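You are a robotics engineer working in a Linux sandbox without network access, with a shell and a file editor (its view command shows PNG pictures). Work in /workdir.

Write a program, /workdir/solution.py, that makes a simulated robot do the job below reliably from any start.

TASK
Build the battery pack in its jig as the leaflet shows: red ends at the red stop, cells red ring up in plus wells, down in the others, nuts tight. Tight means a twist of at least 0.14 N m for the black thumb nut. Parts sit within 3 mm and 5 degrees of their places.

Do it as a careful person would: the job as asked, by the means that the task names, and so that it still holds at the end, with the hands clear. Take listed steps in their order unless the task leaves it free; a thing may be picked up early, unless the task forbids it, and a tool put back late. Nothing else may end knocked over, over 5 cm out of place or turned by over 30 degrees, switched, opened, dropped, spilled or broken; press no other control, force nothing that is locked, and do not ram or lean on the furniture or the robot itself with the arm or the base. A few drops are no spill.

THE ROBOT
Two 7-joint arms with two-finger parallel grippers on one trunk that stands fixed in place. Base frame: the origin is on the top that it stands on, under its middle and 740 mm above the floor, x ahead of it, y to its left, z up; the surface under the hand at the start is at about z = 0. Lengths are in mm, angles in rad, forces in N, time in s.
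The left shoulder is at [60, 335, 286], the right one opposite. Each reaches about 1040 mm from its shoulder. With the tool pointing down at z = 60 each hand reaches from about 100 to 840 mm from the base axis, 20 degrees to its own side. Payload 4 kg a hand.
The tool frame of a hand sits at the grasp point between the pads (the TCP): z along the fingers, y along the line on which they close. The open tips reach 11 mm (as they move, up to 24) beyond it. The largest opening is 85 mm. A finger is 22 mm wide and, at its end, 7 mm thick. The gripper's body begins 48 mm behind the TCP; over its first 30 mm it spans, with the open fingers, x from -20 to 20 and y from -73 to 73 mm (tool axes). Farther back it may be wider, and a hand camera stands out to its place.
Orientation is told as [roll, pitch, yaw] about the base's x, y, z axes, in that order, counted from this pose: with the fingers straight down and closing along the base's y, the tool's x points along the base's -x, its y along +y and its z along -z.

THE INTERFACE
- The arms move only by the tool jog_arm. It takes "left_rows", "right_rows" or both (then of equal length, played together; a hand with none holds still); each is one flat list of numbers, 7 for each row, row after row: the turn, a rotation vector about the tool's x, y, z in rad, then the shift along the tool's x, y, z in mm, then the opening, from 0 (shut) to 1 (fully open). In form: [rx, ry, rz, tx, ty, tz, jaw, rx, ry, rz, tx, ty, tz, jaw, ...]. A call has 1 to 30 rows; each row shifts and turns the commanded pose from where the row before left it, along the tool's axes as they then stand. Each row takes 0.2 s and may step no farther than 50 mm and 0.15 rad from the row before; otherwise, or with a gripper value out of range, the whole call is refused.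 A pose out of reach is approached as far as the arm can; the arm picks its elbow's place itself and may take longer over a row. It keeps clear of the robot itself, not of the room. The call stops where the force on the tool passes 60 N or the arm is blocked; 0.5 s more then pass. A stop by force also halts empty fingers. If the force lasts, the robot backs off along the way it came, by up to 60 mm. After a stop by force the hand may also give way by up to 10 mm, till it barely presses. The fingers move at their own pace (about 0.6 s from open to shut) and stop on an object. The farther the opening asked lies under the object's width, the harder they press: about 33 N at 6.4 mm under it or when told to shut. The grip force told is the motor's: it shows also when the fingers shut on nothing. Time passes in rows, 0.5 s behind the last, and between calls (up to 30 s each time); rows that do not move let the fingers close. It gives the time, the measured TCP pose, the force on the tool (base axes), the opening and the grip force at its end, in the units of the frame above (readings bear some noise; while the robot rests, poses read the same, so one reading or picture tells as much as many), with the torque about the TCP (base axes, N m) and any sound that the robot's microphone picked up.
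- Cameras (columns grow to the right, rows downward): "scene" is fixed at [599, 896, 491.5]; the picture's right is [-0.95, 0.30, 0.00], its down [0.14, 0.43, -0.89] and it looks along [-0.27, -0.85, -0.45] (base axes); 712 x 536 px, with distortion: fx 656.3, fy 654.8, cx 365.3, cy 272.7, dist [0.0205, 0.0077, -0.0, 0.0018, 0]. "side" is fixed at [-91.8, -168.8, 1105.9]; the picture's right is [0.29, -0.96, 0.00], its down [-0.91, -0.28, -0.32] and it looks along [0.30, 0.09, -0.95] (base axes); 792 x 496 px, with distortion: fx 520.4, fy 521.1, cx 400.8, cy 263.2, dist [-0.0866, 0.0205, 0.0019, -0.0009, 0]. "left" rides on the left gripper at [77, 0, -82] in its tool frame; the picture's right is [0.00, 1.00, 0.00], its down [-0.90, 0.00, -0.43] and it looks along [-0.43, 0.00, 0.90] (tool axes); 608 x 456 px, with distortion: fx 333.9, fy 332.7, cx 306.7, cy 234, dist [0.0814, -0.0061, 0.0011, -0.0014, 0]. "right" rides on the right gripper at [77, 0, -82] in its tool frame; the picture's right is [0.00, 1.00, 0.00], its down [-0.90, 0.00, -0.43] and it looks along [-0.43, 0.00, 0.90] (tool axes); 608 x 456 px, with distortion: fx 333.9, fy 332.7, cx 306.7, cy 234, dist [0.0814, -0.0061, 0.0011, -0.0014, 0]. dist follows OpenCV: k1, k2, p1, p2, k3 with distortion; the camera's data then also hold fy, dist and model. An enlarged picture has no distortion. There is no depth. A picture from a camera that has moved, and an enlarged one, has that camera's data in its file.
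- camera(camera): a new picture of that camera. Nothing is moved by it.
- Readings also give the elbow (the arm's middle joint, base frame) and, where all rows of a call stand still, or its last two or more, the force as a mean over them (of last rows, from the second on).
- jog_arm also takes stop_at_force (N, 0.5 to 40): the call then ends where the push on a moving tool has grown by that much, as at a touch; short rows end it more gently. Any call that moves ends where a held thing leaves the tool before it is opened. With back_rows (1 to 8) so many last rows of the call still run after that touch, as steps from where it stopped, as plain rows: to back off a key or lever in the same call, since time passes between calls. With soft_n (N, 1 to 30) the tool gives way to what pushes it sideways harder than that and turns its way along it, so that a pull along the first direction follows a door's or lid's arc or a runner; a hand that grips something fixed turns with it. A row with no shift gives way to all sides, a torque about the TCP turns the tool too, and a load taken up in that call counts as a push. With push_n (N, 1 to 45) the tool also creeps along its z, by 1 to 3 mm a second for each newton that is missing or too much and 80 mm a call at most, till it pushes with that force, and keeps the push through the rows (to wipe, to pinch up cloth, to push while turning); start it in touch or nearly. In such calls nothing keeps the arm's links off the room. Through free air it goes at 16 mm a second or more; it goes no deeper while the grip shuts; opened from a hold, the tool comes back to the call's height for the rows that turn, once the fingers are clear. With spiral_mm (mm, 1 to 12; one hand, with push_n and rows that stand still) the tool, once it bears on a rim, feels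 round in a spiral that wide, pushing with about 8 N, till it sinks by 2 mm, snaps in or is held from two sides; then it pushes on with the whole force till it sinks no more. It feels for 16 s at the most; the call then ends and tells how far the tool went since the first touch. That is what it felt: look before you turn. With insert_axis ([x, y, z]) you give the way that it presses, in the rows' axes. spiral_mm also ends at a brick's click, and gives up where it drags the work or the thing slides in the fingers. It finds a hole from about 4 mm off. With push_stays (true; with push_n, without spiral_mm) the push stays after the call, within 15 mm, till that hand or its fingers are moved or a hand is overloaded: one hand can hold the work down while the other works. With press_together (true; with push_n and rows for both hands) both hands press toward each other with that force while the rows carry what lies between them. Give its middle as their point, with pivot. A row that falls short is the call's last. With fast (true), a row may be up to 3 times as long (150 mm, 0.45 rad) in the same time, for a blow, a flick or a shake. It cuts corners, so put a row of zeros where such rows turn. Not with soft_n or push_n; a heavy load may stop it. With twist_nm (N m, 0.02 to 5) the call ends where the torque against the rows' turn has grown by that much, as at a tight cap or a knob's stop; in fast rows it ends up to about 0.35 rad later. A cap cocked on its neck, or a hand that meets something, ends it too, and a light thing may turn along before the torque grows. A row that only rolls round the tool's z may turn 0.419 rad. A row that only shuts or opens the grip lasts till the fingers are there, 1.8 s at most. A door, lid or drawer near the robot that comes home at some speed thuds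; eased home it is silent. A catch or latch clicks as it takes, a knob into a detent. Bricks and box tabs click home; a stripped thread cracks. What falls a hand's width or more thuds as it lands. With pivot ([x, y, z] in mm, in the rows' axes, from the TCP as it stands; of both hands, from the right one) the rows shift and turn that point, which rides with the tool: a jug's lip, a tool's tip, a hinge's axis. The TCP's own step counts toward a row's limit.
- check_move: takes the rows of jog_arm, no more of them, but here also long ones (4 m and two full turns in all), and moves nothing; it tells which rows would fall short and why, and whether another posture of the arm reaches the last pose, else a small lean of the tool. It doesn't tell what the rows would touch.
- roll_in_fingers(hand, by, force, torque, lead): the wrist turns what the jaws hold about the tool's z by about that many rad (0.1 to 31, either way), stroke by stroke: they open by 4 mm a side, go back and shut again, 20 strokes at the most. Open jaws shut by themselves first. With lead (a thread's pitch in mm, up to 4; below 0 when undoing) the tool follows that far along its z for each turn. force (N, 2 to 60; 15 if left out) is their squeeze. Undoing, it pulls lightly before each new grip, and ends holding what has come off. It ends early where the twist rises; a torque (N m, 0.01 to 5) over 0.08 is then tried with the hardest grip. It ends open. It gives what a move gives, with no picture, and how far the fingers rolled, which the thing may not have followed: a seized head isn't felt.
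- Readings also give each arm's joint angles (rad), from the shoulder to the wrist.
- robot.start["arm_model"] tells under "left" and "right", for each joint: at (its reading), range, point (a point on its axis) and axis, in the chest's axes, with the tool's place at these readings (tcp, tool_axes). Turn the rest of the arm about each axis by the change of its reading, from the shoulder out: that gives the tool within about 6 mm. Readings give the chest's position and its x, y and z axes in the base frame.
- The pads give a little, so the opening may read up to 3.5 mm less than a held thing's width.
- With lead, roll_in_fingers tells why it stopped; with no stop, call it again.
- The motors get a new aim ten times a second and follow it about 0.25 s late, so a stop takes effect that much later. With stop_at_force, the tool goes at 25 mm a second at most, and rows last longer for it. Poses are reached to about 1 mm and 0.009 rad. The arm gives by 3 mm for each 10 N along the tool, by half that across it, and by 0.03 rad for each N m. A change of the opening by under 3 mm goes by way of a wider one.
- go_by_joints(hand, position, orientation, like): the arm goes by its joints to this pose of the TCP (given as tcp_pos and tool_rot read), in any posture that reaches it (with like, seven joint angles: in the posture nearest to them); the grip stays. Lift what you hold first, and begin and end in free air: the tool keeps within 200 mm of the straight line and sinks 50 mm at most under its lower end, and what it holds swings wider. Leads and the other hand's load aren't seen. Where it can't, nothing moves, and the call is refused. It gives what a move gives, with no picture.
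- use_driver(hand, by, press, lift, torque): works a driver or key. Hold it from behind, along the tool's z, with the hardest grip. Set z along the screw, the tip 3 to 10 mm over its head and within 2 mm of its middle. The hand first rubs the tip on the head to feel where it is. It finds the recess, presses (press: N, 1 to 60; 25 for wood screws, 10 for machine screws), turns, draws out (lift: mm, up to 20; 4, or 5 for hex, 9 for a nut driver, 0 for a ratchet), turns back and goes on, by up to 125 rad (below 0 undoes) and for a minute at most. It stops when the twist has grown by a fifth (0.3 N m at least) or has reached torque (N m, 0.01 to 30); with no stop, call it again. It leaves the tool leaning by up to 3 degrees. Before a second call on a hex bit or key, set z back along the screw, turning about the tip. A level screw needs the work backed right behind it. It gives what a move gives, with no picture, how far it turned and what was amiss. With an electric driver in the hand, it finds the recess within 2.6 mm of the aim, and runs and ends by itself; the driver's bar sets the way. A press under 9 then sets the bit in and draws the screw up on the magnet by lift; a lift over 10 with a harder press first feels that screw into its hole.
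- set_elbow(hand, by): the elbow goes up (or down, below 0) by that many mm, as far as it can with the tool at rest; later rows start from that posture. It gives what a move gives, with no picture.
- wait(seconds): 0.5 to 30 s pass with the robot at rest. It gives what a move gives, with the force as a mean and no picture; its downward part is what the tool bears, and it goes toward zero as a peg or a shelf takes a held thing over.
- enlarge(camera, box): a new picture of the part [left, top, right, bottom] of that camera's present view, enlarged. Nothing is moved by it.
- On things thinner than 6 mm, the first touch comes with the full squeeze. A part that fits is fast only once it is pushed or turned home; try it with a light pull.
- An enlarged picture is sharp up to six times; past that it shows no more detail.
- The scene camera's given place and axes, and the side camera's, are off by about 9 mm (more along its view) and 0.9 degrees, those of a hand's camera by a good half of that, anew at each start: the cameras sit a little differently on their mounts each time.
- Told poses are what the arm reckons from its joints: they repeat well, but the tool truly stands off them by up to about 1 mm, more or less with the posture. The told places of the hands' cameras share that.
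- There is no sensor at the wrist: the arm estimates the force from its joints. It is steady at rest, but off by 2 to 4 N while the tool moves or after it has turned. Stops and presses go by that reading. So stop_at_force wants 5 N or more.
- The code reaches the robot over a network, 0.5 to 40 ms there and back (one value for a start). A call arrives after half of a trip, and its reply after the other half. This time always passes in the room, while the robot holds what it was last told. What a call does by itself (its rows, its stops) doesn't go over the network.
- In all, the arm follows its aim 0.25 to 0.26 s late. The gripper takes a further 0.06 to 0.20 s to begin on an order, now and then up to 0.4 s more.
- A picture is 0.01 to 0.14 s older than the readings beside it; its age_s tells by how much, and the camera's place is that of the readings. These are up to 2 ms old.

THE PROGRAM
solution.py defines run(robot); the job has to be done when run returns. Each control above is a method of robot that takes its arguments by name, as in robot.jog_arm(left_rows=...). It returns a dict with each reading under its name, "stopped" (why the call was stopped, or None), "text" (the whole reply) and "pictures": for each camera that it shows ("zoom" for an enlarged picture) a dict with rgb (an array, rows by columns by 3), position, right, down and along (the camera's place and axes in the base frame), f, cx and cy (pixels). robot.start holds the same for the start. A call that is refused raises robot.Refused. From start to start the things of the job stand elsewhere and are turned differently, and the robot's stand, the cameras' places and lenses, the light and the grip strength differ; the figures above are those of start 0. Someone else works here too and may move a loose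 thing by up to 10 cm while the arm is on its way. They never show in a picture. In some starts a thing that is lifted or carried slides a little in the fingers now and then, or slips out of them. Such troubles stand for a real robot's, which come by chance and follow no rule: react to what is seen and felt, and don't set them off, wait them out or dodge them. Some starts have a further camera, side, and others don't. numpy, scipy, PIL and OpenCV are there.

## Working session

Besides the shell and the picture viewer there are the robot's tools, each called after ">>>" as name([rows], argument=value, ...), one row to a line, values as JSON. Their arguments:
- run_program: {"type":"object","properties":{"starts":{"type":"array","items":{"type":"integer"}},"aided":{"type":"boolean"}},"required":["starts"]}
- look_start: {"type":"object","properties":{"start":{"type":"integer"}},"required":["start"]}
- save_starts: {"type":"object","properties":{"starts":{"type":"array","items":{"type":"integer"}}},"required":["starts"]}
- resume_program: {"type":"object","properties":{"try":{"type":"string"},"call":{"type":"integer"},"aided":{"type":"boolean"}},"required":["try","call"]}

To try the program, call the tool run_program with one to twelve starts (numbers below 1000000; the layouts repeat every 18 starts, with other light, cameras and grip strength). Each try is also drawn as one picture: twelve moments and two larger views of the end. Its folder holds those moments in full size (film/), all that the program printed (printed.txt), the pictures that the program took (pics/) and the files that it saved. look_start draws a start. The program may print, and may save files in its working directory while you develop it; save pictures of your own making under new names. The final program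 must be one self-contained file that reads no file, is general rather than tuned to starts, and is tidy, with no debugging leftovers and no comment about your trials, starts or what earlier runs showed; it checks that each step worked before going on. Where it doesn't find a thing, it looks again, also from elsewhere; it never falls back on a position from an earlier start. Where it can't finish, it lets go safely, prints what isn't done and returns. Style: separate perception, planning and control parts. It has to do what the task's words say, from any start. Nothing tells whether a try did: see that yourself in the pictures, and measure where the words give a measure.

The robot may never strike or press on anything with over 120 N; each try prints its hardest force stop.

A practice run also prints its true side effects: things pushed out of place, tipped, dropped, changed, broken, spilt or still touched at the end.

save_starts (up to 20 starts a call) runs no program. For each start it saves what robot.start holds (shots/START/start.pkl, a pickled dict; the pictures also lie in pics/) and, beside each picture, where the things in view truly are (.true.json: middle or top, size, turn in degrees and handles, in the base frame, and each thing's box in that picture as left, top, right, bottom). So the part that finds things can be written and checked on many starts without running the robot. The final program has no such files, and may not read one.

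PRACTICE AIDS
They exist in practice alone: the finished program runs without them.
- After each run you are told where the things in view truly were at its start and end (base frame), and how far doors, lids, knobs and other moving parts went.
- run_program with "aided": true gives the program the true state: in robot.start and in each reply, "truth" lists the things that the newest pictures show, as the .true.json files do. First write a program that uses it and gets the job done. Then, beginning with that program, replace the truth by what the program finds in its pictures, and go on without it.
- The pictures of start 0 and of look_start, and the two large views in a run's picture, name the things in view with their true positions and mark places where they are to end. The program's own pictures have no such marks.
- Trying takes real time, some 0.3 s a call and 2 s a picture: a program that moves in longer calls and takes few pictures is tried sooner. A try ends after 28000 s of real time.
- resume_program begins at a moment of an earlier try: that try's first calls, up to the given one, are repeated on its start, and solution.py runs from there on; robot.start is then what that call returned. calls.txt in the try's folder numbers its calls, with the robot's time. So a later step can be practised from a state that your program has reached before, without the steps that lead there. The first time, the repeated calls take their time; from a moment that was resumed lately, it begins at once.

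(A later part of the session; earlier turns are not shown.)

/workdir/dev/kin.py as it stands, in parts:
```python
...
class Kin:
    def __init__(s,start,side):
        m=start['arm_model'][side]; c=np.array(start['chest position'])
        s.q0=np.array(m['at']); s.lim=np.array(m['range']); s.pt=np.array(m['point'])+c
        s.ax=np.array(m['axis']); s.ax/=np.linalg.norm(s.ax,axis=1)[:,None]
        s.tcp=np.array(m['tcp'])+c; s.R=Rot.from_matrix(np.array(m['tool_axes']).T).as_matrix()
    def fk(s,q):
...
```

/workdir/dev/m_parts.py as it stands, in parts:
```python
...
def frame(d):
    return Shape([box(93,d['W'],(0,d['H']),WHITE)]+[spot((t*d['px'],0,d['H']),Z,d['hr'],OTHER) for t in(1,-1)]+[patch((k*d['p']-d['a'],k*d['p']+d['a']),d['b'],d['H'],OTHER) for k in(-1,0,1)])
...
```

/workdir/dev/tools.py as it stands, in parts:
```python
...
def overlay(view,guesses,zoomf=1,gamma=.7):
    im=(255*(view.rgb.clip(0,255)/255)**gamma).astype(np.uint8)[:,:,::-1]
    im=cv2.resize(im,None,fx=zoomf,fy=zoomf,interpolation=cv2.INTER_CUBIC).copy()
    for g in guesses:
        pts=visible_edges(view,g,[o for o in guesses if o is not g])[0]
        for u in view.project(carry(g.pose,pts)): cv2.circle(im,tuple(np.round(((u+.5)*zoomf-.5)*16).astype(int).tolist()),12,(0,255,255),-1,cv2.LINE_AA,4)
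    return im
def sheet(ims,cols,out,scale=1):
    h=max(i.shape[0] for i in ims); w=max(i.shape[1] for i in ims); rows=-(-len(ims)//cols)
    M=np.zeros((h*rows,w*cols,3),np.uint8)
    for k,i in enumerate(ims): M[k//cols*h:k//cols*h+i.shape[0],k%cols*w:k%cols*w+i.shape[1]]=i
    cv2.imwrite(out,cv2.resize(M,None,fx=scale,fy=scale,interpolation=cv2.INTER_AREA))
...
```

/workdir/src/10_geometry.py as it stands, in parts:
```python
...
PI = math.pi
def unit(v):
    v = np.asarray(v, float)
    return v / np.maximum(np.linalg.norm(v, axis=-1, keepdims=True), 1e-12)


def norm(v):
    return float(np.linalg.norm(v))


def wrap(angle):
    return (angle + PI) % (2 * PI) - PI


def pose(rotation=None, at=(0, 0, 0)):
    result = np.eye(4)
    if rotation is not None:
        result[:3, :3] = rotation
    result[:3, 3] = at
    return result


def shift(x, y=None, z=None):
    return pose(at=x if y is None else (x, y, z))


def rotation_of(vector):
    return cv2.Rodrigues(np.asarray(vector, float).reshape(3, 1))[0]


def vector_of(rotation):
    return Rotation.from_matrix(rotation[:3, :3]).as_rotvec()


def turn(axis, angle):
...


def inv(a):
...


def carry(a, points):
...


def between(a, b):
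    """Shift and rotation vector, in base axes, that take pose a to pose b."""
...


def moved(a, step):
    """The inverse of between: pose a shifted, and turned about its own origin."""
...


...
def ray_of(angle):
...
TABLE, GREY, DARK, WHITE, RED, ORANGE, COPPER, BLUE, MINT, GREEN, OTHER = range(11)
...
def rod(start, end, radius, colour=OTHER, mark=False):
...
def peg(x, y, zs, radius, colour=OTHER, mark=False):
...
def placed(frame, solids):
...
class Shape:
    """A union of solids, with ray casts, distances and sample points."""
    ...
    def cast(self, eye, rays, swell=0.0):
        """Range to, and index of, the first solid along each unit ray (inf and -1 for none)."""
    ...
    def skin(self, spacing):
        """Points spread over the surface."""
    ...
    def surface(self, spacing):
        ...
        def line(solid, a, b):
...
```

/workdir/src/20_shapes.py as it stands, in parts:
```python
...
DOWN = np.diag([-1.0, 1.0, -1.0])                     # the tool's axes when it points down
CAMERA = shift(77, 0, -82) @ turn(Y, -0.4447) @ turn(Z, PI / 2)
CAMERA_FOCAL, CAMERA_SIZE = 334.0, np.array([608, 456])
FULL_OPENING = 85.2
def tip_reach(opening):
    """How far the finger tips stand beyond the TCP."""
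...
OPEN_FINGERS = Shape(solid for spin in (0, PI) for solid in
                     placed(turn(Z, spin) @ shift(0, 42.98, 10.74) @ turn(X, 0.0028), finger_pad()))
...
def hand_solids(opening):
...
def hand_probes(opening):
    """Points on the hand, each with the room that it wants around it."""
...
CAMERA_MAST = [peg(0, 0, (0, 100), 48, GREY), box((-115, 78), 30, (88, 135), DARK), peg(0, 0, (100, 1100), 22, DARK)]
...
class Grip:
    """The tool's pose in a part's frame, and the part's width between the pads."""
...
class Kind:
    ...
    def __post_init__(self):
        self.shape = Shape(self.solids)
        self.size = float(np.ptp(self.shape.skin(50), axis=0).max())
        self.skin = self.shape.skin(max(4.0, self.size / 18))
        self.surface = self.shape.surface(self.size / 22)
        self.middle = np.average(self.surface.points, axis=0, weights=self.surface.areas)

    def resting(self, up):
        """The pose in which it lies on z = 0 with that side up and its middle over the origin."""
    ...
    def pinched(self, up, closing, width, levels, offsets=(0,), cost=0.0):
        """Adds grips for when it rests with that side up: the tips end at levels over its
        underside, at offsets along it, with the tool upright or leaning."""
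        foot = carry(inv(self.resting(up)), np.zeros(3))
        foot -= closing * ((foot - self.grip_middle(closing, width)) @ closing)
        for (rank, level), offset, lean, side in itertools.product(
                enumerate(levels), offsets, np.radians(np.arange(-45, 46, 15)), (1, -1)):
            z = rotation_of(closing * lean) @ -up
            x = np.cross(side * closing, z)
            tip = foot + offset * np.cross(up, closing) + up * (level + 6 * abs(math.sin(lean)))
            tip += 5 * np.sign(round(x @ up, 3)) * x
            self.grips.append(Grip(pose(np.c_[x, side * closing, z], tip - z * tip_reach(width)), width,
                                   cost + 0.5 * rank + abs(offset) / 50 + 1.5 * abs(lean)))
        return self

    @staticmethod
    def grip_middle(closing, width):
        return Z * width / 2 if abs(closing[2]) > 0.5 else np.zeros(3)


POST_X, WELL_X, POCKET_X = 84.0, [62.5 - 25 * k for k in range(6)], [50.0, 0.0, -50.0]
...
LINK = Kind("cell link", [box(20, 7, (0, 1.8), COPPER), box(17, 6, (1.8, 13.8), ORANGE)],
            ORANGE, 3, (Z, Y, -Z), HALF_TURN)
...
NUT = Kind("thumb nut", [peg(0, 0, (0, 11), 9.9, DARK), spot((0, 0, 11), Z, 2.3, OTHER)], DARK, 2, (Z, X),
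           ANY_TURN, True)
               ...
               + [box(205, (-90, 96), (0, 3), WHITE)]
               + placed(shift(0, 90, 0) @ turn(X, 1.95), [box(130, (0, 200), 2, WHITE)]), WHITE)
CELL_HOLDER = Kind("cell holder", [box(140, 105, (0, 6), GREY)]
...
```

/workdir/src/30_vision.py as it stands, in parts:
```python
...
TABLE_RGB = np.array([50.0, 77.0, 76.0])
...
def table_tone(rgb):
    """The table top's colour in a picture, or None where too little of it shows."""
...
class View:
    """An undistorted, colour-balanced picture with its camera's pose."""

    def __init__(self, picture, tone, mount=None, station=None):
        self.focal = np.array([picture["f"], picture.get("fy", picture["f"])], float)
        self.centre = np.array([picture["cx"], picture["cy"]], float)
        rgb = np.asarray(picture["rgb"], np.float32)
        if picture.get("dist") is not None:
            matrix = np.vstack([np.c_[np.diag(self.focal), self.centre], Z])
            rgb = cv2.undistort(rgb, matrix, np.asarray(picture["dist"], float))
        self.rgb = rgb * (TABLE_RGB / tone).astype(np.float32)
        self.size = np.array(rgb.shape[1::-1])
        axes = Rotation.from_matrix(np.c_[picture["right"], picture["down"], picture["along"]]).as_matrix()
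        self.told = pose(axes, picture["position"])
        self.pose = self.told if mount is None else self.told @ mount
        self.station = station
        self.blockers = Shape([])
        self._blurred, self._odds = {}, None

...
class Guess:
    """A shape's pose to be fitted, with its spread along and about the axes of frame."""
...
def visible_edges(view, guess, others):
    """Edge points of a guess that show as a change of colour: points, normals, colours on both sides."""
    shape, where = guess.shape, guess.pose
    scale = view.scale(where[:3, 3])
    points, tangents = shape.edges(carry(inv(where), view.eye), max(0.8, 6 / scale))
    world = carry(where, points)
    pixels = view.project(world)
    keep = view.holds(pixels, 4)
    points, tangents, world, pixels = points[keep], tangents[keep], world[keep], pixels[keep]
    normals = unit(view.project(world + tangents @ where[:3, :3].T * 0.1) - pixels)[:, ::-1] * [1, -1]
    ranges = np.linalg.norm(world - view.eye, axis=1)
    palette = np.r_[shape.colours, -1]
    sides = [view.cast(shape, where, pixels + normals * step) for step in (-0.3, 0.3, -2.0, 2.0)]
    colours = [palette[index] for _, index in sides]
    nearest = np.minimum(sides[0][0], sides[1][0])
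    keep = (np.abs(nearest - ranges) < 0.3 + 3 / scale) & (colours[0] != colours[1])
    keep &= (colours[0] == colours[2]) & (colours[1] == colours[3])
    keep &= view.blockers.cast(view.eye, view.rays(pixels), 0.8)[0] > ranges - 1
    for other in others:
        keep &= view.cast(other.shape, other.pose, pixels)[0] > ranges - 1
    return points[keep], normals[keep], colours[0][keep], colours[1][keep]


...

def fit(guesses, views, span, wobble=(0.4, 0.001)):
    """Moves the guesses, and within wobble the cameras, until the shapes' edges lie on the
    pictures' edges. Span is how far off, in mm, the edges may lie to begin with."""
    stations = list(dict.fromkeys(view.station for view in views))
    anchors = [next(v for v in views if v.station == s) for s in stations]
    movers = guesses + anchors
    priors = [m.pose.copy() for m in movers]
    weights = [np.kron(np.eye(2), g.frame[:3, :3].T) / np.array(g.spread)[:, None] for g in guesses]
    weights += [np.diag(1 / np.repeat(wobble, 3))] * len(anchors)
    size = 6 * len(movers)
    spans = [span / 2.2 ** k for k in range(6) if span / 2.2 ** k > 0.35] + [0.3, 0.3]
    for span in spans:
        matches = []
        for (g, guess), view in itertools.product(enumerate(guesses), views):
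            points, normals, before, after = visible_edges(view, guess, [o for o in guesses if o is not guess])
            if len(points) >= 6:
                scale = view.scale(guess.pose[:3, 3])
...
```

View /workdir/tmp/m1.png

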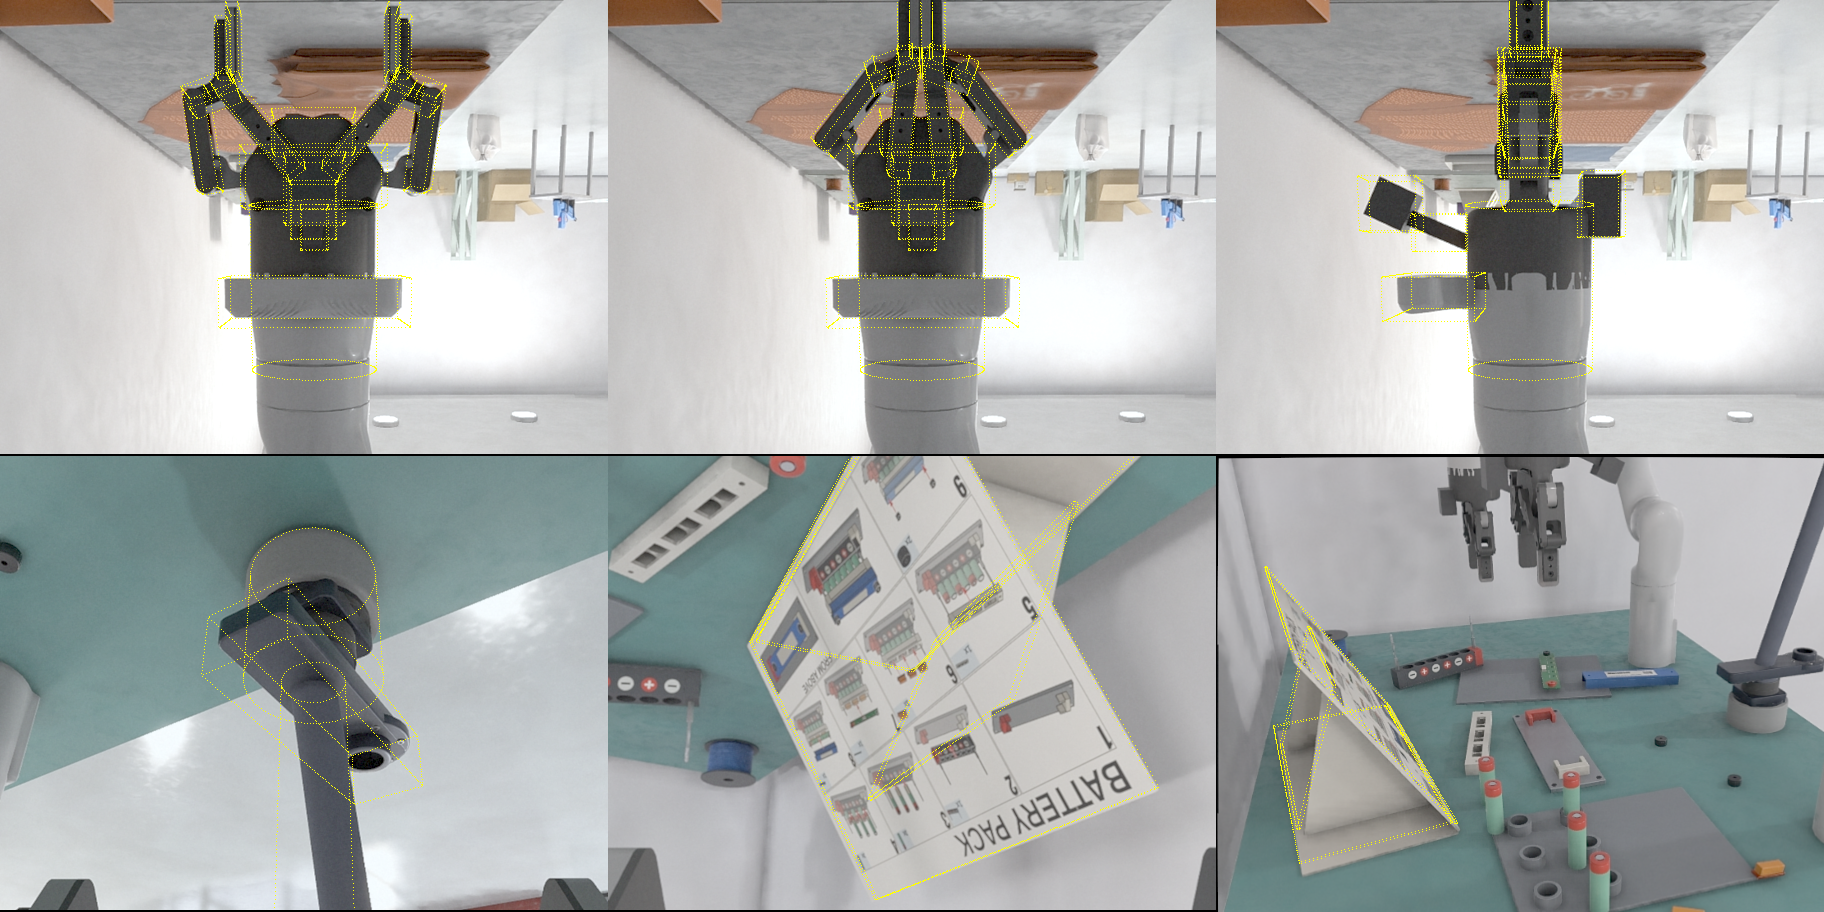

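```bash
cd /workdir; python3 - <<'E'
p='/workdir/src/20_shapes.py'; s=open(p).read()
s=s.replace("self.shape.skin(50), axis=0)","self.shape.skin(12), axis=0)").replace("self.shape.surface(self.size / 22)","self.shape.surface(max(2.8, self.size / 22))")
s=s.replace('''        foot = carry(inv(self.resting(up)), np.zeros(3))
        foot -= closing * ((foot - self.grip_middle(closing, width)) @ closing)
''','''        foot = carry(inv(self.resting(up)), np.zeros(3))
        foot += closing * ((Z * width / 2 - foot) @ closing)
''').replace('''
    @staticmethod
    def grip_middle(closing, width):
        return Z * width / 2 if abs(closing[2]) > 0.5 else np.zeros(3)
''','')
s=s.replace('''               + placed(shift(0, 90, 0) @ turn(X, 1.95), [box(130, (0, 200), 2, WHITE)]), WHITE)''',
'''               + placed(shift(0, 78, 0) @ turn(X, 1.95), [box(130, (0, 190), (0, 50), WHITE)]), WHITE)''')
open(p,'w').write(s)
p='/workdir/src/30_vision.py'; s=open(p).read()
s=s.replace('''    nearest = np.minimum(sides[0][0], sides[1][0])
    keep = (np.abs(nearest - ranges) < 0.3 + 3 / scale) & (colours[0] != colours[1])
''','''    nearest = np.minimum(sides[0][0], sides[1][0])
    keep = (np.abs(nearest - ranges) < 0.3 + 3 / scale + 3 / math.sqrt(scale)) & (colours[0] != colours[1])
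''')
s=s.replace('''    def __init__(self, picture, tone, mount=None, station=None):''','''    def __init__(self, picture, tone, mount=None, station=None, wobble=(0.3, 0.001)):''')
s=s.replace('''        self.station = station
''','''        self.station, self.wobble = station, wobble
        self.robot = []
''')
s=s.replace('''def fit(guesses, views, span, wobble=(0.4, 0.001)):
    """Moves the guesses, and within wobble the cameras,''','''def fit(guesses, views, span):
    """Moves the guesses, and within their wobble the cameras,''')
s=s.replace("weights += [np.diag(1 / np.repeat(wobble, 3))] * len(anchors)","weights += [np.diag(1 / np.repeat(view.wobble, 3)) for view in anchors]")
open(p,'w').write(s)
E
cat > src/50_planning.py <<'E'
# =============================================================================
# Planning: postures, clearance, routes, viewpoints and ways to handle a part
# =============================================================================

CLUTTER_TOP = 125.0          # no part reaches this high, wherever it may have been moved to
MAX_LEAN = 0.86              # of the tool from the vertical, near the table


def spins(axis, angles):
    """Rotation matrices about y (axis 1) or z (axis 2)."""
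    i, j = (2, 0) if axis == 1 else (0, 1)
    result = np.zeros(angles.shape + (3, 3))
    result[..., axis, axis] = 1
    result[..., i, i] = result[..., j, j] = np.cos(angles)
    result[..., j, i] = np.sin(angles)
    result[..., i, j] = -result[..., j, i]
    return result


def lean_of(tools):
    return np.arccos(np.clip(-tools[..., 2, 2], -1, 1))


class Chain:
    """An arm's kinematics. At zero readings it points up, its joints turning about z and y by turns."""
    SWIVELS = np.array([0.0, 0.35, -0.35, 0.75, -0.75, 1.15, -1.15])

    def __init__(self, model, chest):
        self.low, self.high = np.array(model["range"], float).T
        points, axes = carry(chest, model["point"]), unit(model["axis"]) @ chest[:3, :3].T
        tool = chest @ pose(Rotation.from_matrix(np.transpose(model["tool_axes"])).as_matrix(), model["tcp"])
        for j in reversed(range(7)):
            back = shift(points[j]) @ turn(axes[j], -model["at"][j]) @ shift(-points[j])
            points[j + 1:], axes[j + 1:] = carry(back, points[j + 1:]), axes[j + 1:] @ back[:3, :3].T
            tool = back @ tool
        self.signs = np.sign(axes.sum(1))
        self.points, self.tool = np.vstack([points, tool[:3, 3]]), tool[:3, :3]
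        self.shoulder = np.r_[points[0, :2], points[1, 2]]

    def forward(self, joints):
        """Elbows, wrists and tool poses for joint angles (last axis)."""
        angles = np.asarray(joints) * self.signs
        rotation, places = np.eye(3), [self.points[0]]
        for j, link in enumerate(np.diff(self.points, axis=0)):
            rotation = rotation @ spins(2 - j % 2, angles[..., j])
            places.append(places[-1] + rotation @ link)
        tools = np.zeros(angles.shape[:-1] + (4, 4))
        tools[..., :3, :3], tools[..., :3, 3], tools[..., 3, 3] = rotation @ self.tool, places[7], 1
        return places[3], places[5], tools

    def solve(self, tools):
        """Joint angles of several postures for each tool pose, and how strained each is (inf: impossible)."""
        upper, fore = np.diff(self.points[[1, 3, 5], 2])
        out, back = self.points[2, 1] - self.points[0, 1], self.points[5, 1] - self.points[2, 1]
        wrists = tools[:, :3, 3] - tools[:, :3, 2] * (self.points[7, 2] - self.points[5, 2]) - self.shoulder
        level, rise = np.hypot(wrists[:, :1], wrists[:, 1:2]), wrists[:, 2:]
        swivel = np.broadcast_to(self.SWIVELS, (len(tools), len(self.SWIVELS)))
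        aside = 0.0
        for _ in range(3):
            squares = level ** 2 + rise ** 2 - upper ** 2 - fore ** 2 - back ** 2 - out ** 2 - 2 * out * aside
            elbow = np.arccos(np.clip(squares / (2 * upper * fore) + 0 * swivel, -1, 1))
            aside = fore * np.sin(elbow) * np.sin(swivel) + back * np.cos(swivel)
        ahead = fore * np.sin(elbow) * np.cos(swivel) - back * np.sin(swivel)
        skew = np.arcsin(np.clip((aside + out) / level, -1, 1))
        first = wrap(np.arctan2(wrists[:, 1:2], wrists[:, :1]) - skew)
        second = np.arctan2(level * np.cos(skew), rise) - np.arctan2(ahead, upper + fore * np.cos(elbow))
        forearm = spins(2, first) @ spins(1, second) @ spins(2, swivel) @ spins(1, elbow)
        rest = np.swapaxes(forearm, -1, -2) @ tools[:, None, :3, :3] @ self.tool.T
        joints = self.signs * np.stack([first, second, swivel, elbow, np.arctan2(rest[..., 1, 2], rest[..., 0, 2]),
                                        np.arccos(np.clip(rest[..., 2, 2], -1, 1)),
                                        np.arctan2(rest[..., 2, 1], -rest[..., 2, 0])], -1)
        joints = np.concatenate([joints, wrap(joints * [1, 1, 1, 1, 1, -1, 1] + [0, 0, 0, 0, PI, 0, PI])], 1)
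        slack = np.minimum(joints - self.low, self.high - joints) - [0.2, 0.1, 0.2, 0.04, 0.2, 0.05, 0.2]
        slack[..., 3] = np.minimum(slack[..., 3], joints[..., 3] - 0.25)
        strain = (np.abs(joints) @ [0.1, 0, 0.7, 0, 0.25, 0, 0.03] + 2 * np.maximum(0.3 - slack, 0).sum(-1)
                  + 4 * np.maximum(0.4 - np.abs(joints[..., 5]), 0))
        possible = (slack > 0).all(-1) & np.tile(np.abs(skew) < 1.2, 2)
        return joints, np.where(possible, strain, np.inf)

    def solids(self, joints, opening):
        elbow, wrist, tool = self.forward(joints)
        links = [(self.shoulder, elbow, 55), (elbow, wrist, 50), (wrist, carry(tool, -195 * Z), 46)]
        return placed(tool, hand_solids(opening)) + [rod(a - 40 * unit(b - a), b + 5 * unit(b - a), radius, WHITE)
                                                     for a, b, radius in links]

    def column(self):
        x, y, z = self.shoulder
        return [peg(x, y, (0, z + 50), 48, WHITE), box((x - 64, x), (y - 24, y + 24), (0, 110), WHITE)]


@dataclass
class Reach:
    """How an arm comes to a tool pose: by joints to a hover, then along a straight line."""
    arm: "Arm"
    tool: np.ndarray
    hover: np.ndarray
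    joints: np.ndarray
    opening: float
    cost: float


@dataclass
class Pick:
    thing: "Thing"
    twin: np.ndarray
    grip: Grip
    reach: Reach


@dataclass
class Handover:
    """The giver's joint angles, and how the taker comes to its grip."""
    joints: np.ndarray
    reach: Reach
    grip: Grip


def cheapest(costs, attempt, patience):
    """Tries the candidates in order of their least cost, and returns the best result."""
    best = None
    for index in np.argsort(costs)[:patience]:
        if not costs[index] < (best[0] if best else np.inf):
            break
        found = attempt(index)
        if found and (not best or costs[index] + found[0] < best[0]):
            best = costs[index] + found[0], found[1]
    return best and best[1]


class Planner:
    def __init__(self, world, arms):
        self.world, self.arms = world, arms

    def other(self, arm):
        return next(a for a in self.arms if a is not arm)

    def fixtures(self):
        return CAMERA_MAST + [solid for arm in self.arms for solid in arm.chain.column()]

    def scenery(self, without=(), extra=()):
        return Shape([s for s in self.world.solids(without) if not s.mark] + self.fixtures() + list(extra))

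    # ---- clearance ----

    def clearance(self, arm, joints, opening, scenery, load=None, floor=0.0):
        """For each posture, the room to spare around the arm, its hand and the points of its load."""
        probes, wants = hand_probes(round(opening))
        if load is not None:
            probes, wants = np.vstack([probes, load]), np.r_[wants, np.zeros(len(load))]
        wants = np.r_[wants, np.full(17, 62.0)]
        result = []
        for elbow, wrist, tool in zip(*arm.chain.forward(np.reshape(joints, (-1, 7)))):
            hand = carry(tool, probes)
            limbs = np.vstack([np.linspace(arm.chain.shoulder, elbow, 10)[4:], np.linspace(elbow, wrist, 8)[1:],
                               np.linspace(wrist, carry(tool, -190 * Z), 5)[1:]])
            points = np.vstack([hand, limbs])
            gaps = np.r_[scenery.distance(hand, 45.0), scenery.distance(limbs, 100.0)]
            gaps = np.minimum(gaps, np.minimum(points[:, 2] - floor, self.world.inside(points)))
            result.append((gaps - wants).min())
        return np.array(result)

    def descents(self, tools, heights):
        """Hover poses over tool poses, such that the way down passes between the pads."""
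        ways = unit(Z - tools[:, 2, 1:2] * tools[:, :3, 1])
        hovers = tools.copy()
        hovers[:, :3, 3] += ways * np.reshape(heights, (-1, 1))
        return hovers

    def postures(self, arm, tools, hovers):
        """Joint angles at the tool poses and at their hovers, and the cost of each posture."""
        (low, low_strain), (high, high_strain) = arm.chain.solve(tools), arm.chain.solve(hovers)
        cost = (low_strain + high_strain) / 2 + 0.06 * np.abs(high - arm.joints).sum(-1)
        return low, high, np.where(np.abs(high - low).max(-1) < 1.1, cost, np.inf)

    def approach_room(self, arm, low, high, length, opening, scenery):
        """The room on the last stretch to a tool pose, or None where the hand would bump."""
        if self.clearance(arm, low, opening, scenery)[0] < 0.1:
            return None
        steps = np.array([9, 22, 40, 65, 95, 130, 170]) / length
        rooms = self.clearance(arm, low + np.outer(np.r_[steps[steps < 0.9], 1], high - low), opening, scenery)
        return rooms.min() if rooms.min() > 1.0 and rooms[-1] > 6 else None

    # ---- routes ----

    def home(self, arm):
        """A folded posture, high and as far to the arm's own side as the room allows."""
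        side = np.sign(arm.chain.shoulder[1])
        bearings = side * np.radians(np.arange(80, -41, -10))
        tools = np.array([shift(arm.chain.shoulder * [1, 1, 0] + 330 * ray_of(b) + 400 * Z)
                          @ turn(Z, b + PI) @ pose(DOWN) for b in bearings])
        joints = arm.chain.solve(tools)[0][:, 0]
        rooms = self.clearance(arm, joints, FULL_OPENING, self.scenery())
        return joints[np.argmax(np.minimum(rooms, 25))]

    def route(self, arm, goal, scenery):
        """Postures to pass on the way to goal, or None."""
        start, load, floor = arm.joints, arm.load(), self.world.floor
        ends = [min(8.0, room - 1.5) for room in self.clearance(arm, [start, goal], arm.opening, scenery, load, floor)]

        def clear(a, b):
            places = arm.chain.forward(np.linspace(a, b, 8))[2]
            travel = sum(norm(between(p, q) * np.repeat((1, 150), 3)) for p, q in itertools.pairwise(places))
            shares = np.linspace(0, 1, int(travel / 30) + 3)
            for share in shares[np.argsort(np.abs(shares - 0.5))]:
                near = ([ends[0]] if a is start and share * travel < 120 else []) + (
                    [ends[1]] if b is goal and (1 - share) * travel < 120 else [])
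                room = self.clearance(arm, a + share * (b - a), arm.opening, scenery, load, floor)[0]
                if room < min(near + [8.0]):
                    return False
            return True

        def raised(joints, height):
            tool = arm.chain.forward(joints)[2]
            inward = unit((arm.chain.shoulder - tool[:3, 3]) * [1, 1, 0])
            for pull in (0, 60, 140):
                options, strain = arm.chain.solve((shift(height * Z + pull * inward) @ tool)[None])
                change = np.where(np.isfinite(strain[0]), np.abs(options[0] - joints).max(1), np.inf)
                if change.min() < 1.3:
                    return options[0, change.argmin()]
            return joints

        middles = [[], [(start + goal) / 2]] + [[np.r_[share * start[0] + (1 - share) * goal[0], arm.home[1:6],
                                                       (start[6] + goal[6]) / 2]] for share in (0.5, 1, 0)]
        for middle, height in itertools.product(middles, (0, 50, 130, 240)):
            vias = [raised(via, height) for via in middle if height or len(middle) == 1]
            for ways in ([vias], [vias, [raised(start, height)] + vias + [raised(goal, height)]])[height > 0]:
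                if all(clear(a, b) for a, b in itertools.pairwise([start] + ways + [goal])):
                    return ways + [goal]
        return None

    # ---- looking ----

    def viewpoint(self, arms, targets, ranges, slant=0.3, unlike=(), extra=(), without=(), need=0.7):
        """An arm and its joint angles for a good look at targets: from about slant off the
        vertical, and from another side than the lines of sight in unlike."""
        focus = targets.mean(0)
        sight = unit(Z - 0.33 * X)
        tools, costs = [], []
        for yaw, pitch, (rank, distance) in itertools.product(
                np.arange(12) * PI / 6, (0.3, 0, -0.3, -0.6, 0.65), enumerate(ranges)):
            rotation = (turn(Z, yaw) @ turn(Y, pitch))[:3, :3] @ DOWN
            way = rotation @ sight
            tools.append(pose(rotation, focus - way * distance - rotation @ CAMERA[:3, 3]))
            costs.append(0.5 * rank + 2 * abs(math.acos(-way[2]) - slant)
                         + sum(5 * max(0, 0.75 - math.acos(min(1, way @ old))) for old in unlike))
        tools = np.array(tools)
        solved = [arm.chain.solve(tools) for arm in arms]
        totals = np.array([np.array(costs)[:, None] + 0.5 * strain + 0.12 * np.abs(joints - arm.joints).sum(-1)
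                           for arm, (joints, strain) in zip(arms, solved)])
        sceneries = [self.scenery(extra=list(extra) or self.other(arm).parked()) for arm in arms]
        screen = self.scenery(without, extra)

        def attempt(index):
            a, t = divmod(index, len(tools))
            arm, joints = arms[a], solved[a][0][t, totals[a, t].argmin()]
            eye = carry(tools[t], CAMERA[:3, 3])
            seen = (screen.cast(eye, unit(targets - eye))[0] > np.linalg.norm(targets - eye, axis=1) - 8).mean()
            if seen < need or self.clearance(arm, joints, FULL_OPENING, sceneries[a], None, self.world.floor) < 10:
                return None
            return 2 * (1 - seen), (arm, joints)

        return cheapest(totals.min(2).ravel(), attempt, 250)

    # ---- handling ----

    def put(self, arm, kind, grip, seat, without=()):
        """How an arm with that grip brings a part upright to its seat in the pack, or None."""
        tools = seat @ np.array(kind.twins) @ grip.pose
        if lean_of(tools[0]) > 0.2:
            return None
        drop = carry(seat, kind.skin)[:, 2].min()
        hovers = tools.copy()
        hovers[:, 2, 3] += CLUTTER_TOP + 20 - drop
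        low, high, costs = self.postures(arm, tools, hovers)
        costs += 1.5 * np.abs(tools[:, :3, 1] @ seat[:3, 0])[:, None]
        if kind is NUT:
            costs += 0.4 * np.abs(low[..., 6])
        scenery = self.scenery(without, self.other(arm).parked())

        def attempt(t):
            k = costs[t].argmin()
            room = self.approach_room(arm, low[t, k], high[t, k], CLUTTER_TOP + 20 - drop, grip.width + 8, scenery)
            return room and (0.05 * max(0, 8 - room),
                             Reach(arm, tools[t], hovers[t], high[t, k], grip.width + 8, costs[t, k]))

        return cheapest(costs.min(1), attempt, 12)

    def handover(self, giver, kind, grip, seat, without=()):
        """How the other arm takes a part over in a grip that suits its seat, or None."""
        taker = self.other(giver)
        giving = Shape(placed(grip.pose, hand_solids(grip.width + 14)))
        options = []
        for wanted in (g for g in kind.grips if lean_of(seat @ g.pose) < 0.01):
            probes, wants = hand_probes(round(wanted.width + 20))
            for twin in kind.twins[::3] if kind.round else kind.twins:
                taking = twin @ wanted.pose
                if all((giving.distance(carry(taking @ shift(-back * Z), probes)) - wants).min() > 3
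                       for back in (0, 20, 45)):
                    options.append((wanted.cost + abs(taking[:3, 1] @ grip.pose[:3, 1]), taking, wanted))
        options.sort(key=lambda option: option[0])
        options = [o for o in options[:4] if self.put(taker, kind, Grip(o[1], o[2].width), seat, without)]
        if not options:
            return None

        toward = np.sign(giver.chain.shoulder[1]) * PI / 2
        turns = [turn(Z, toward + swerve) @ turn(Y, PI / 2 + dip) @ turn(Z, roll) for swerve, dip, roll in
                 itertools.product((0, -0.5, 0.5), (0, 0.5, 0.9, 1.3), np.arange(8) * PI / 4)]
        places = [np.array(p, float) for p in itertools.product((260, 340, 420, 500), (0, -110, 110), (215, 280, 350))]
        places = sorted(places, key=lambda p: p[2] / 150 + abs(p[1]) / 300
                        + 0.02 * max(0, 130 - norm((p - seat[:3, 3])[:2])))
        scenery = [s for s in self.scenery(without).solids]
        for place in places:
            takes = np.array([shift(place) @ t for t in turns for _ in options])
            gives = takes @ np.array([inv(taking) @ grip.pose for _ in turns for _, taking, _ in options])
            hovers = takes @ shift(-70 * Z)
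            low, high, costs = self.postures(taker, takes, hovers)
            held, strain = giver.chain.solve(gives)
            strain += 0.06 * np.abs(held - giver.joints).sum(-1)
            totals = costs.min(1) + strain.min(1) + np.tile([o[0] for o in options], len(turns))

            def attempt(t):
                k, joints = costs[t].argmin(), held[t, strain[t].argmin()]
                _, taking, wanted = options[t % len(options)]
                limbs = giver.chain.solids(joints, grip.width)[-3:]
                rooms = np.r_[self.clearance(giver, joints, grip.width, Shape(scenery), None, CLUTTER_TOP),
                              self.clearance(taker, [low[t, k], high[t, k]], FULL_OPENING, Shape(scenery + limbs),
                                             None, CLUTTER_TOP)]
                reach = Reach(taker, takes[t], hovers[t], high[t, k], wanted.width + 20, 0)
                return rooms.min() > 15 and (0, Handover(joints, reach, Grip(taking, wanted.width)))

            found = cheapest(np.where(totals < 5, totals, np.inf), attempt, 15)
            if found:
                return found
        return None

    def best_rest(self, kind, grip):
        """The most nearly upright rest that a part in that grip can be set down in: its rank, which
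        side is up, and by how much the part must lean so that the tool does not."""
        ups = [Z] + [twin[:3, :3] @ up for up in kind.ups[1:] for twin in kind.twins]
        for up in sorted(ups, key=lambda u: (-round(u[2]), u @ grip.pose[:3, 2])):
            excess = math.acos(np.clip(-up @ grip.pose[:3, 2], -1, 1)) - MAX_LEAN
            if excess < (0.3 if kind in (LINK, NUT) else 0):
                return 1 - round(up[2]), up, max(excess, 0)
        return 3, None, None

    def set_down(self, arm, kind, grip, seat, without=()):
        """How an arm puts a part on a free spot of the table, where both arms can reach it if may be."""
        _, up, excess = self.best_rest(kind, grip)
        if up is None:
            return None
        lying = kind.resting(up)
        along = (lying @ grip.pose)[:3, 2]
        lying = turn(unit(np.cross(along, -Z)), excess) @ lying
        bodies = np.vstack([carry(lying, kind.skin), carry(lying @ grip.pose, hand_probes(round(grip.width))[0])])
        lying = shift(0, 0, 0.3 - bodies[:, 2].min()) @ lying

        scenery = self.scenery(without, self.other(arm).parked())
        spots = self.world.table_points(25.0)
        spots = spots[(self.world.inside(spots) > 150) & (np.linalg.norm(spots - seat[:3, 3], axis=1) < 600)]
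        half = kind.size / 2 - 15 if kind.size > 100 else 0
        yaws = np.arange(12) * PI / 6
        rooms = np.array([np.min([scenery.distance(spots + step * half * ray_of(yaw) + 5 * Z, 90.0) + wanted
                                  for step, wanted in ((-1, 22), (-0.5, 12), (0, 0), (0.5, 12), (1, 22))], 0)
                          for yaw in yaws[:6]] * 2).T
        spans = np.array([np.linalg.norm((spots - a.chain.shoulder)[:, :2], axis=1) for a in self.arms])
        awkward = np.minimum(np.maximum(np.abs(spans - 480) - 160, 0) / 30, 2).sum(0)
        costs = (awkward + np.linalg.norm(spots - seat[:3, 3], axis=1) / 500)[:, None] + np.maximum(70 - rooms, 0) / 10
        costs[(rooms < 36) | (np.abs(spans - 480).min(0) > 200)[:, None]] = np.inf
        chosen = [np.unravel_index(i, costs.shape) for i in np.argsort(costs, None)[:1500]]
        tools = np.array([shift(spots[s]) @ turn(Z, yaws[y]) @ lying @ grip.pose for s, y in chosen])
        hovers = tools.copy()
        hovers[:, 2, 3] += CLUTTER_TOP + 15
        low, high, strain = self.postures(arm, tools, hovers)
        scenery = Shape(scenery.solids)

        def attempt(t):
            k = strain[t].argmin()
            rooms = self.clearance(arm, np.linspace(low[t, k], high[t, k], 6), grip.width + 14, scenery, None, -4.0)
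            return rooms.min() > 2 and (0, Reach(arm, tools[t], hovers[t], high[t, k], grip.width + 14, 0))

        return cheapest(np.array([costs[c] for c in chosen]) + strain.min(1), attempt, 60)

    def picks(self, thing, arms, allowed, patience=120):
        """The best way to pick a thing up; allowed tells the extra cost of an arm and grip (None: no use)."""
        kind = thing.kind
        pairs = list(itertools.product(kind.twins, kind.grips))
        tools = thing.pose @ np.array([twin @ grip.pose for twin, grip in pairs])
        tips = np.array([[x, y * (g.width / 2 + 12), tip_reach(g.width), 1] for _, g in pairs
                         for x in (-11, 11) for y in (-1, 1)]).reshape(len(pairs), 4, 4)
        lowest = np.einsum("nj,nkj->nk", tools[:, 2], tips).min(1)
        keep = np.nonzero((lean_of(tools) < MAX_LEAN + 0.05) & (lowest > 0) & (np.abs(tools[:, 2, 1]) < 0.6))[0]
        if not len(keep):
            return None
        tools, pairs = tools[keep], [pairs[i] for i in keep]
        heights = CLUTTER_TOP + 15 - np.minimum(lowest[keep], max(0.0, carry(thing.pose, kind.skin)[:, 2].min()))
        hovers = self.descents(tools, heights)
        solved = [self.postures(arm, tools, hovers) for arm in arms]
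        plain = np.array([g.cost for _, g in pairs]) + 2 * np.abs(tools[:, 2, 1])
        totals = np.array([costs.min(1) + plain for _, _, costs in solved])
        sceneries = [(self.scenery(extra=self.other(arm).parked()), self.scenery([thing])) for arm in arms]
        extras = {}
        for a, t in zip(*np.nonzero(np.isfinite(totals))):
            key = a, pairs[t][1]
            if key not in extras:
                extras[key] = allowed(arms[a], pairs[t][1])
            totals[a, t] += np.inf if extras[key] is None else extras[key]

        def attempt(index):
            a, t = divmod(index, len(tools))
            arm, (low, high, costs), (twin, grip) = arms[a], solved[a], pairs[t]
            k = costs[t].argmin()
            if self.clearance(arm, low[t, k], grip.width, sceneries[a][1])[0] < 0.1:
                return None
            for extra, spare in ((0.0, 22), (0.5, 14), (1.2, 9)):
                room = self.approach_room(arm, low[t, k], high[t, k], heights[t], grip.width + spare, sceneries[a][0])
                if room:
                    reach = Reach(arm, tools[t], hovers[t], high[t, k], grip.width + spare, totals[a, t] + extra)
                    return extra + 0.3 * max(0, min(6, spare / 2 - 1) - room), Pick(thing, twin, grip, reach)
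            return None

        return cheapest(totals.ravel(), attempt, patience)
E
cat > src/60_control.py <<'E'
# =============================================================================
# Control: the arms and their cameras
# =============================================================================

class Setback(Exception):
    """A step did not work out, and may be tried again after a new look."""


class Arm:
    def __init__(self, robot, side):
        self.robot, self.side = robot, side
        start = robot.start
        chest = pose(np.transpose(start["chest axes"]), start["chest position"])
        self.chain = Chain(start["arm_model"][side], chest)
        self.tone = table_tone(start["pictures"][side]["rgb"])
        self.mount = np.eye(4)
        self.held, self.grip, self.moves = None, None, 0
        self.read(start)
        self.jaw, self.home, self.settled = min(1.0, self.opening / FULL_OPENING), self.joints, True

    def read(self, reply):
        def value(name):
            return np.array(reply[f"{self.side}_{name}"], float)

        self.pose = pose(Rotation.from_euler("xyz", value("tool_rot")).as_matrix() @ DOWN, value("tcp_pos"))
        self.joints, self.force, self.opening = value("joint angles"), value("force"), float(value("gripper_width"))
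        self.stopped = reply.get("stopped")
        self.short = any("out of reach" in key for key in reply)
        self.reply = reply

    def after(self, reply):
        self.read(reply)
        self.moves, self.settled = self.moves + 1, False
        return reply

    def load(self):
        """Points on the held thing, in the tool frame."""
        return carry(inv(self.grip.pose), self.held.kind.skin) if self.held else None

    def solids(self):
        return placed(self.pose, hand_solids(self.opening)) + self.chain.solids(self.joints, 0)[-3:]

    def parked(self):
        return self.chain.solids(self.home, FULL_OPENING)

    def holding(self):
        return abs(self.opening - self.grip.width + 1.5) < 4.5

    # ---- moving ----

    def rows(self, rows, **options):
        flat = [float(number) for row in rows for number in (*row, self.jaw)]
        return self.after(self.robot.jog_arm(**{f"{self.side}_rows": flat}, **options))

    def jog(self, goal, step=35.0, **options):
        """Goes straight to a pose; tells whether it got there without a stop."""
        change = between(self.pose, goal)
        count = max(1, math.ceil(max(norm(change[:3]) / step, norm(change[3:]) / 0.12)))
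        hops = [inv(a) @ b for a, b in itertools.pairwise(moved(self.pose, change * k / count) for k in range(count + 1))]
        for first in range(0, count, 30):
            self.rows([np.r_[vector_of(hop), hop[:3, 3]] for hop in hops[first:first + 30]], **options)
            if self.stopped or self.short:
                return False
        return True

    def set_opening(self, opening):
        jaw = float(np.clip(opening / FULL_OPENING, 0, 1))
        if abs(jaw - self.jaw) > 0.005:
            self.jaw = jaw
            self.rows([np.zeros(6)])

    def swing_to(self, joints, depth=0):
        """Goes to a posture along the straight line in joint angles, in hops that keep close to their chords."""
        tools = self.chain.forward(np.linspace(self.joints, joints, 9))[2]
        places = tools[:, :3, 3]
        bulge = np.linalg.norm(places - np.linspace(places[0], places[-1], 9), axis=1).max()
        sag = min(places[0, 2], places[-1, 2]) - places[:, 2].min()
        if (bulge < 150 and sag < 35) or depth > 2:
            try:
                self.after(self.robot.go_by_joints(
                    hand=self.side, position=places[-1].tolist(), like=np.asarray(joints).tolist(),
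                    orientation=Rotation.from_matrix(tools[-1, :3, :3] @ DOWN).as_euler("xyz").tolist()))
                return not self.stopped
            except self.robot.Refused:
                if depth > 2:
                    return all(self.jog(tool) for tool in tools[2::2])
        return self.swing_to((self.joints + joints) / 2, depth + 1) and self.swing_to(joints, depth + 1)

    def settle(self):
        if not self.settled:
            self.read(self.robot.wait(seconds=0.5))
            self.settled = True

    # ---- looking ----

    def picture(self, box=None):
        """A view of the whole field of the hand's camera, or of a part of it."""
        self.settle()
        box = [0, 0, *CAMERA_SIZE] if box is None else box
        shot = self.robot.enlarge(camera=self.side, box=[int(edge) for edge in box])["pictures"]["zoom"]
        view = View(shot, self.tone, self.mount, (self.side, self.moves))
        self.pose = view.told @ inv(CAMERA)
        return view

    def close_up(self, points, rim=8.0):
        """An enlarged view around points, or None where they are out of sight."""
        local = carry(inv(self.pose @ CAMERA @ self.mount), points)
        depths = np.maximum(local[:, 2:], 30)
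        pixels = local[:, :2] / depths * CAMERA_FOCAL + CAMERA_SIZE / 2
        low = np.maximum((pixels - rim * CAMERA_FOCAL / depths).min(0) - 6, 0)
        high = np.minimum((pixels + rim * CAMERA_FOCAL / depths).max(0) + 6, CAMERA_SIZE)
        if (high - low).min() < 20:
            return None
        half = CAMERA_SIZE / 2 * max(0.17, ((high - low) / CAMERA_SIZE).max())
        middle = np.clip((low + high) / 2, half, CAMERA_SIZE - half)
        return self.picture(np.r_[middle - half, middle + half])
E
cat > tmp/t.py <<'E'
import time
for f in ('src/10_geometry.py','src/20_shapes.py','src/30_vision.py','src/50_planning.py','dev/tools.py'): exec(open(f).read())
s=load('shots/0/start.pkl'); rng=np.random.default_rng(0)
for side in ('left','right'):
    c=Chain(s['arm_model'][side],pose(np.transpose(s['chest axes']),s['chest position']))
    e,w,T=c.forward(s[side+'_joint angles']); print(e,s[side+'_elbow'],T[:3,3],s[side+'_tcp_pos'])
    tools=np.array([pose(rotation_of(rng.normal(size=3)*[.4,.4,1.5])@DOWN,rng.uniform([100,-600,0],[800,600,400])) for _ in range(2000)])
    t=time.time(); q,st=c.solve(tools); print(time.time()-t); ok=np.isfinite(st); T=c.forward(q)[2]
    print(ok.mean(0),np.linalg.norm(T[...,:3,3]-tools[:,None,:3,3],axis=-1)[ok].max(),np.abs(T[...,:3,:3]-tools[:,None,:3,:3]).max((-1,-2))[ok].max())
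# finger calibration on start pictures
ims=[]
for n in range(0,38):
  s=load(f'shots/{n}/start.pkl')
  for side in ('left','right'):
    p=s['pictures'][side]; tone=table_tone(p['rgb']); 
    if tone is None: print(n,side,'no tone'); tone=TABLE_RGB
    v=View(p,tone,None,0,(7,.01)); T=v.told@inv(CAMERA); g=Guess(OPEN_FINGERS,T,[.001]*3+[1e-6]*3); t=time.time()
    fit([g],[v],10); print(n,side,between(np.eye(4),inv(v.told)@v.pose)*[1,1,1,1e3,1e3,1e3],'%.2f %d %.2fs'%(g.support,g.count,time.time()-t))
    if g.support<.7: ims.append(overlay(v,[g])[250:])
if ims: sheet(ims[:18],3,'tmp/m1.png')
E
OMP_NUM_THREADS=1 python3 tmp/t.py
```

```text
[154.13 332.73 695.96] [153.9, 333.1, 696.0] [423.94 178.45 338.94] [423.6, 178.1, 338.5]
0.016778945922851562
[0.47 0.47 0.47 0.45 0.47 0.4  0.44 0.27 0.31 0.28 0.34 0.34 0.37 0.39] 0.6466946898594675 1.482147737874584e-14
[ 210.6  -336.07  678.74] [210.9, -336.0, 678.9] [ 437.14 -142.41  268.49] [437.3, -142.4, 268.3]
0.013451337814331055
[0.49 0.48 0.48 0.46 0.46 0.41 0.41 0.27 0.3  0.29 0.36 0.35 0.39 0.39] 0.674856747923839 2.8742633273459717e-14
0 left [-3.6  -4.07 -4.78  1.59  7.03 -0.07] 0.84 224 0.10s
0 right [-2.04  2.11 -2.44  3.09 -6.65  2.59] 0.83 230 0.09s
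1 left [-3.36  4.04  1.03  3.83 13.88  3.41] 0.84 242 0.10s
1 right [-3.    2.19 -0.34 -6.68 -6.15 -7.29] 0.86 244 0.09s
2 left [4.11 2.83 0.78 0.88 1.2  4.07] 0.83 238 0.10s
2 right [-0.85  0.56  0.54 -2.43  5.46 -0.13] 0.67 193 0.10s
3 left [-3.23  0.81  1.97 -4.23  1.77 -3.77] 0.81 233 0.10s
3 right [-1.56  0.89  4.53  0.32  5.32  2.96] 0.71 195 0.10s
4 left [ 0.03  0.47  0.16 -1.68 -1.94  5.75] 0.85 241 0.12s
4 right [-1.07 -0.65 -0.89  2.29  8.21  3.35] 0.82 235 0.13s
5 left [-2.64 -5.35 -3.21 -3.68 -0.7  -6.7 ] 0.79 197 0.10s
5 right [ 0.83 -2.72 -2.31 -0.36  0.28  1.12] 0.83 226 0.11s
6 left [ 3.58  3.61  2.67 -5.64  3.28 -2.26] 0.66 193 0.10s
6 right [ 0.71  1.56  6.31 -2.21 -0.03 -1.72] 0.83 232 0.10s
7 left [-0.57  1.44 -0.65 -2.53 -4.52  5.28] 0.82 233 0.11s
7 right [ 2.95  0.71  2.34 -1.68  2.91 -2.33] 0.80 232 0.14s
8 left [-1.66 -1.16 -6.52 -1.31 -2.72  0.18] 0.84 223 0.14s
8 right [-3.17 -0.22  6.59 -8.86  1.18 -0.05] 0.84 223 0.15s
9 left [-6.89 -3.06 -2.25  3.01  3.13 -2.48] 0.84 218 0.14s
9 right [ 0.68 -0.18 -0.97 -3.77 -0.8   2.46] 0.88 252 0.15s
10 left [ 3.66  1.24  0.13 -1.37  6.66  1.85] 0.85 241 0.14s
10 right [ 2.93 -5.07 -4.03  1.46 10.29 -0.41] 0.72 181 0.14s
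11 left [-0.44 -0.79  4.85  2.47  3.59  3.97] 0.73 188 0.14s
11 right [-0.18  1.38 -3.15 -5.25 -0.7  -1.62] 0.82 227 0.14s
12 left [ 1.65 -4.86 -1.59  2.07  4.29 -6.34] 0.77 181 0.14s
12 right [-7.31  1.72  1.91 -8.39 -0.52 -6.52] 0.61 177 0.15s
13 left [-0.86 -2.76 -4.56 -3.82 -3.69  3.24] 0.54 150 0.14s
13 right [-4.96 -2.1  -3.29 -6.66  6.78 -3.03] 0.91 249 0.15s
14 left [ 0.01 -0.11 -2.27 -3.45 -4.34  6.3 ] 0.84 234 0.14s
14 right [-1.51  0.54  6.67 -9.56  0.48  2.44] 0.86 237 0.15s
15 left [ 3.27 -0.55  5.76 -2.04  5.82 -3.34] 0.80 206 0.10s
15 right [ 1.08 -4.06 -7.15 -0.7   3.81 -7.9 ] 0.74 198 0.09s
16 left [ 0.06 -0.49  1.5  -5.13  0.79  0.46] 0.66 190 0.09s
16 right [ -5.02  -4.63  -4.77  -4.84   3.82 -11.44] 0.83 219 0.09s
17 left [ 1.56 -0.75 -1.85 -2.14 -1.27 -0.34] 0.51 140 0.09s
17 right [-0.33 -1.39 -2.42 -3.77  2.49 -1.85] 0.69 192 0.11s
18 left [ 1.5  -1.69 -4.09  1.62  0.66 -3.63] 0.62 173 0.09s
18 right [ 0.73 -1.5  -3.57 -4.48 -2.02  2.35] 0.68 190 0.09s
19 left [-3.05 -1.71 -2.67 -0.33  2.03  8.12] 0.86 237 0.09s
19 right [-2.9  -1.39  2.63 -6.53  5.09  6.1 ] 0.73 196 0.09s
20 left [  4.58  -3.46  -1.13 -17.14  -4.73  -1.69] 0.84 228 0.09s
20 right [-1.49 -3.4   0.58 -2.72  0.83  0.03] 0.87 222 0.09s
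21 left [ 1.47 -0.6  -2.47 -5.27 -5.26 -6.32] 0.63 175 0.09s
21 right [-1.02 -3.41 -5.48 -3.86  4.    5.36] 0.63 172 0.09s
22 left [ 1.46 -2.79 -4.68 -3.85 -6.04  3.89] 0.72 198 0.09s
22 right [ 0.16  3.89  4.06 -2.58  8.64 -0.28] 0.84 243 0.09s
23 left [-0.48 -0.09  1.61 -8.41  0.04  3.86] 0.81 234 0.09s
23 right [-0.62 -2.99  0.32 -7.88  1.92  1.02] 0.84 223 0.09s
24 left [ 4.09 -5.55 -3.19 -0.5   6.88  7.03] 0.89 214 0.09s
24 right [-2.05  1.69  5.28 -0.21 -8.11  6.8 ] 0.86 246 0.09s
25 left [ 5.39 -0.66  1.25 -2.21  1.58  4.68] 0.67 190 0.10s
25 right [-1.98  0.51 -4.89 -1.28  3.93  4.98] 0.87 239 0.10s
26 left [-2.98 -4.34 -4.95 -7.92  2.68 -3.21] 0.66 179 0.09s
26 right [-0.05  1.45  6.67 -5.2  -3.45  0.61] 0.82 231 0.09s
27 left [ 3.31  1.22 -0.08  1.18 -9.99  1.1 ] 0.87 247 0.09s
27 right [-2.51  0.32  1.26  2.74  2.52  1.54] 0.82 236 0.12s
28 left [ 1.31  3.77 -0.62  1.19  1.45 -4.27] 0.86 244 0.09s
28 right [ 4.32  1.99  4.98 -0.15  2.4   5.08] 0.62 182 0.09s
29 left [ 0.23 -2.25 -0.89 -5.2  -4.62  1.2 ] 0.46 130 0.09s
29 right [-0.1  -2.25 -2.45 -8.21  7.08  2.  ] 0.65 181 0.09s
30 left [-6.85 -2.16 -1.95  0.14  7.84  3.62] 0.84 226 0.09s
30 right [-0.28 -1.09 -0.16  2.31 -4.24 -1.24] 0.84 233 0.09s
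31 left [ 0.86  2.69  6.08 -4.76 -5.58  0.69] 0.62 186 0.10s
31 right [ 1.37  3.51 -0.13 -2.78  4.96 -1.58] 0.65 185 0.09s
32 left [ 2.12 -3.17  2.96 -4.61  5.52 -0.13] 0.90 223 0.10s
32 right [ 1.29  1.47  1.62 -3.37  6.1   1.84] 0.86 248 0.10s
33 left [-3.13 -5.24 -7.12 -1.99  4.56 -8.52] 0.73 191 0.09s
33 right [ -4.36  -1.    -5.68 -10.72   5.98  -2.16] 0.88 236 0.09s
34 left [-0.71 -2.69  2.46 -6.52  6.34  1.67] 0.89 226 0.12s
34 right [-0.51 -2.64 -5.12  1.94  7.46 -0.84] 0.61 168 0.09s
35 left [  2.61  -0.54   2.96 -10.61   1.3   -8.8 ] 0.82 234 0.09s
35 right [ 4.37  0.44 -1.   -2.69 -9.08  7.6 ] 0.86 243 0.09s
36 left [ 6.61 -1.93  2.48 -8.76 -0.92  1.86] 0.72 195 0.10s
36 right [-3.18 -0.87 -3.46 -4.5  -3.93 -2.  ] 0.76 207 0.11s
37 left [ 5.07 -1.67 -7.28 -3.62  5.75 -0.41] 0.86 227 0.11s
37 right [  0.56  -3.96   2.93 -13.5    3.36  -6.06] 0.90 223 0.09s
```

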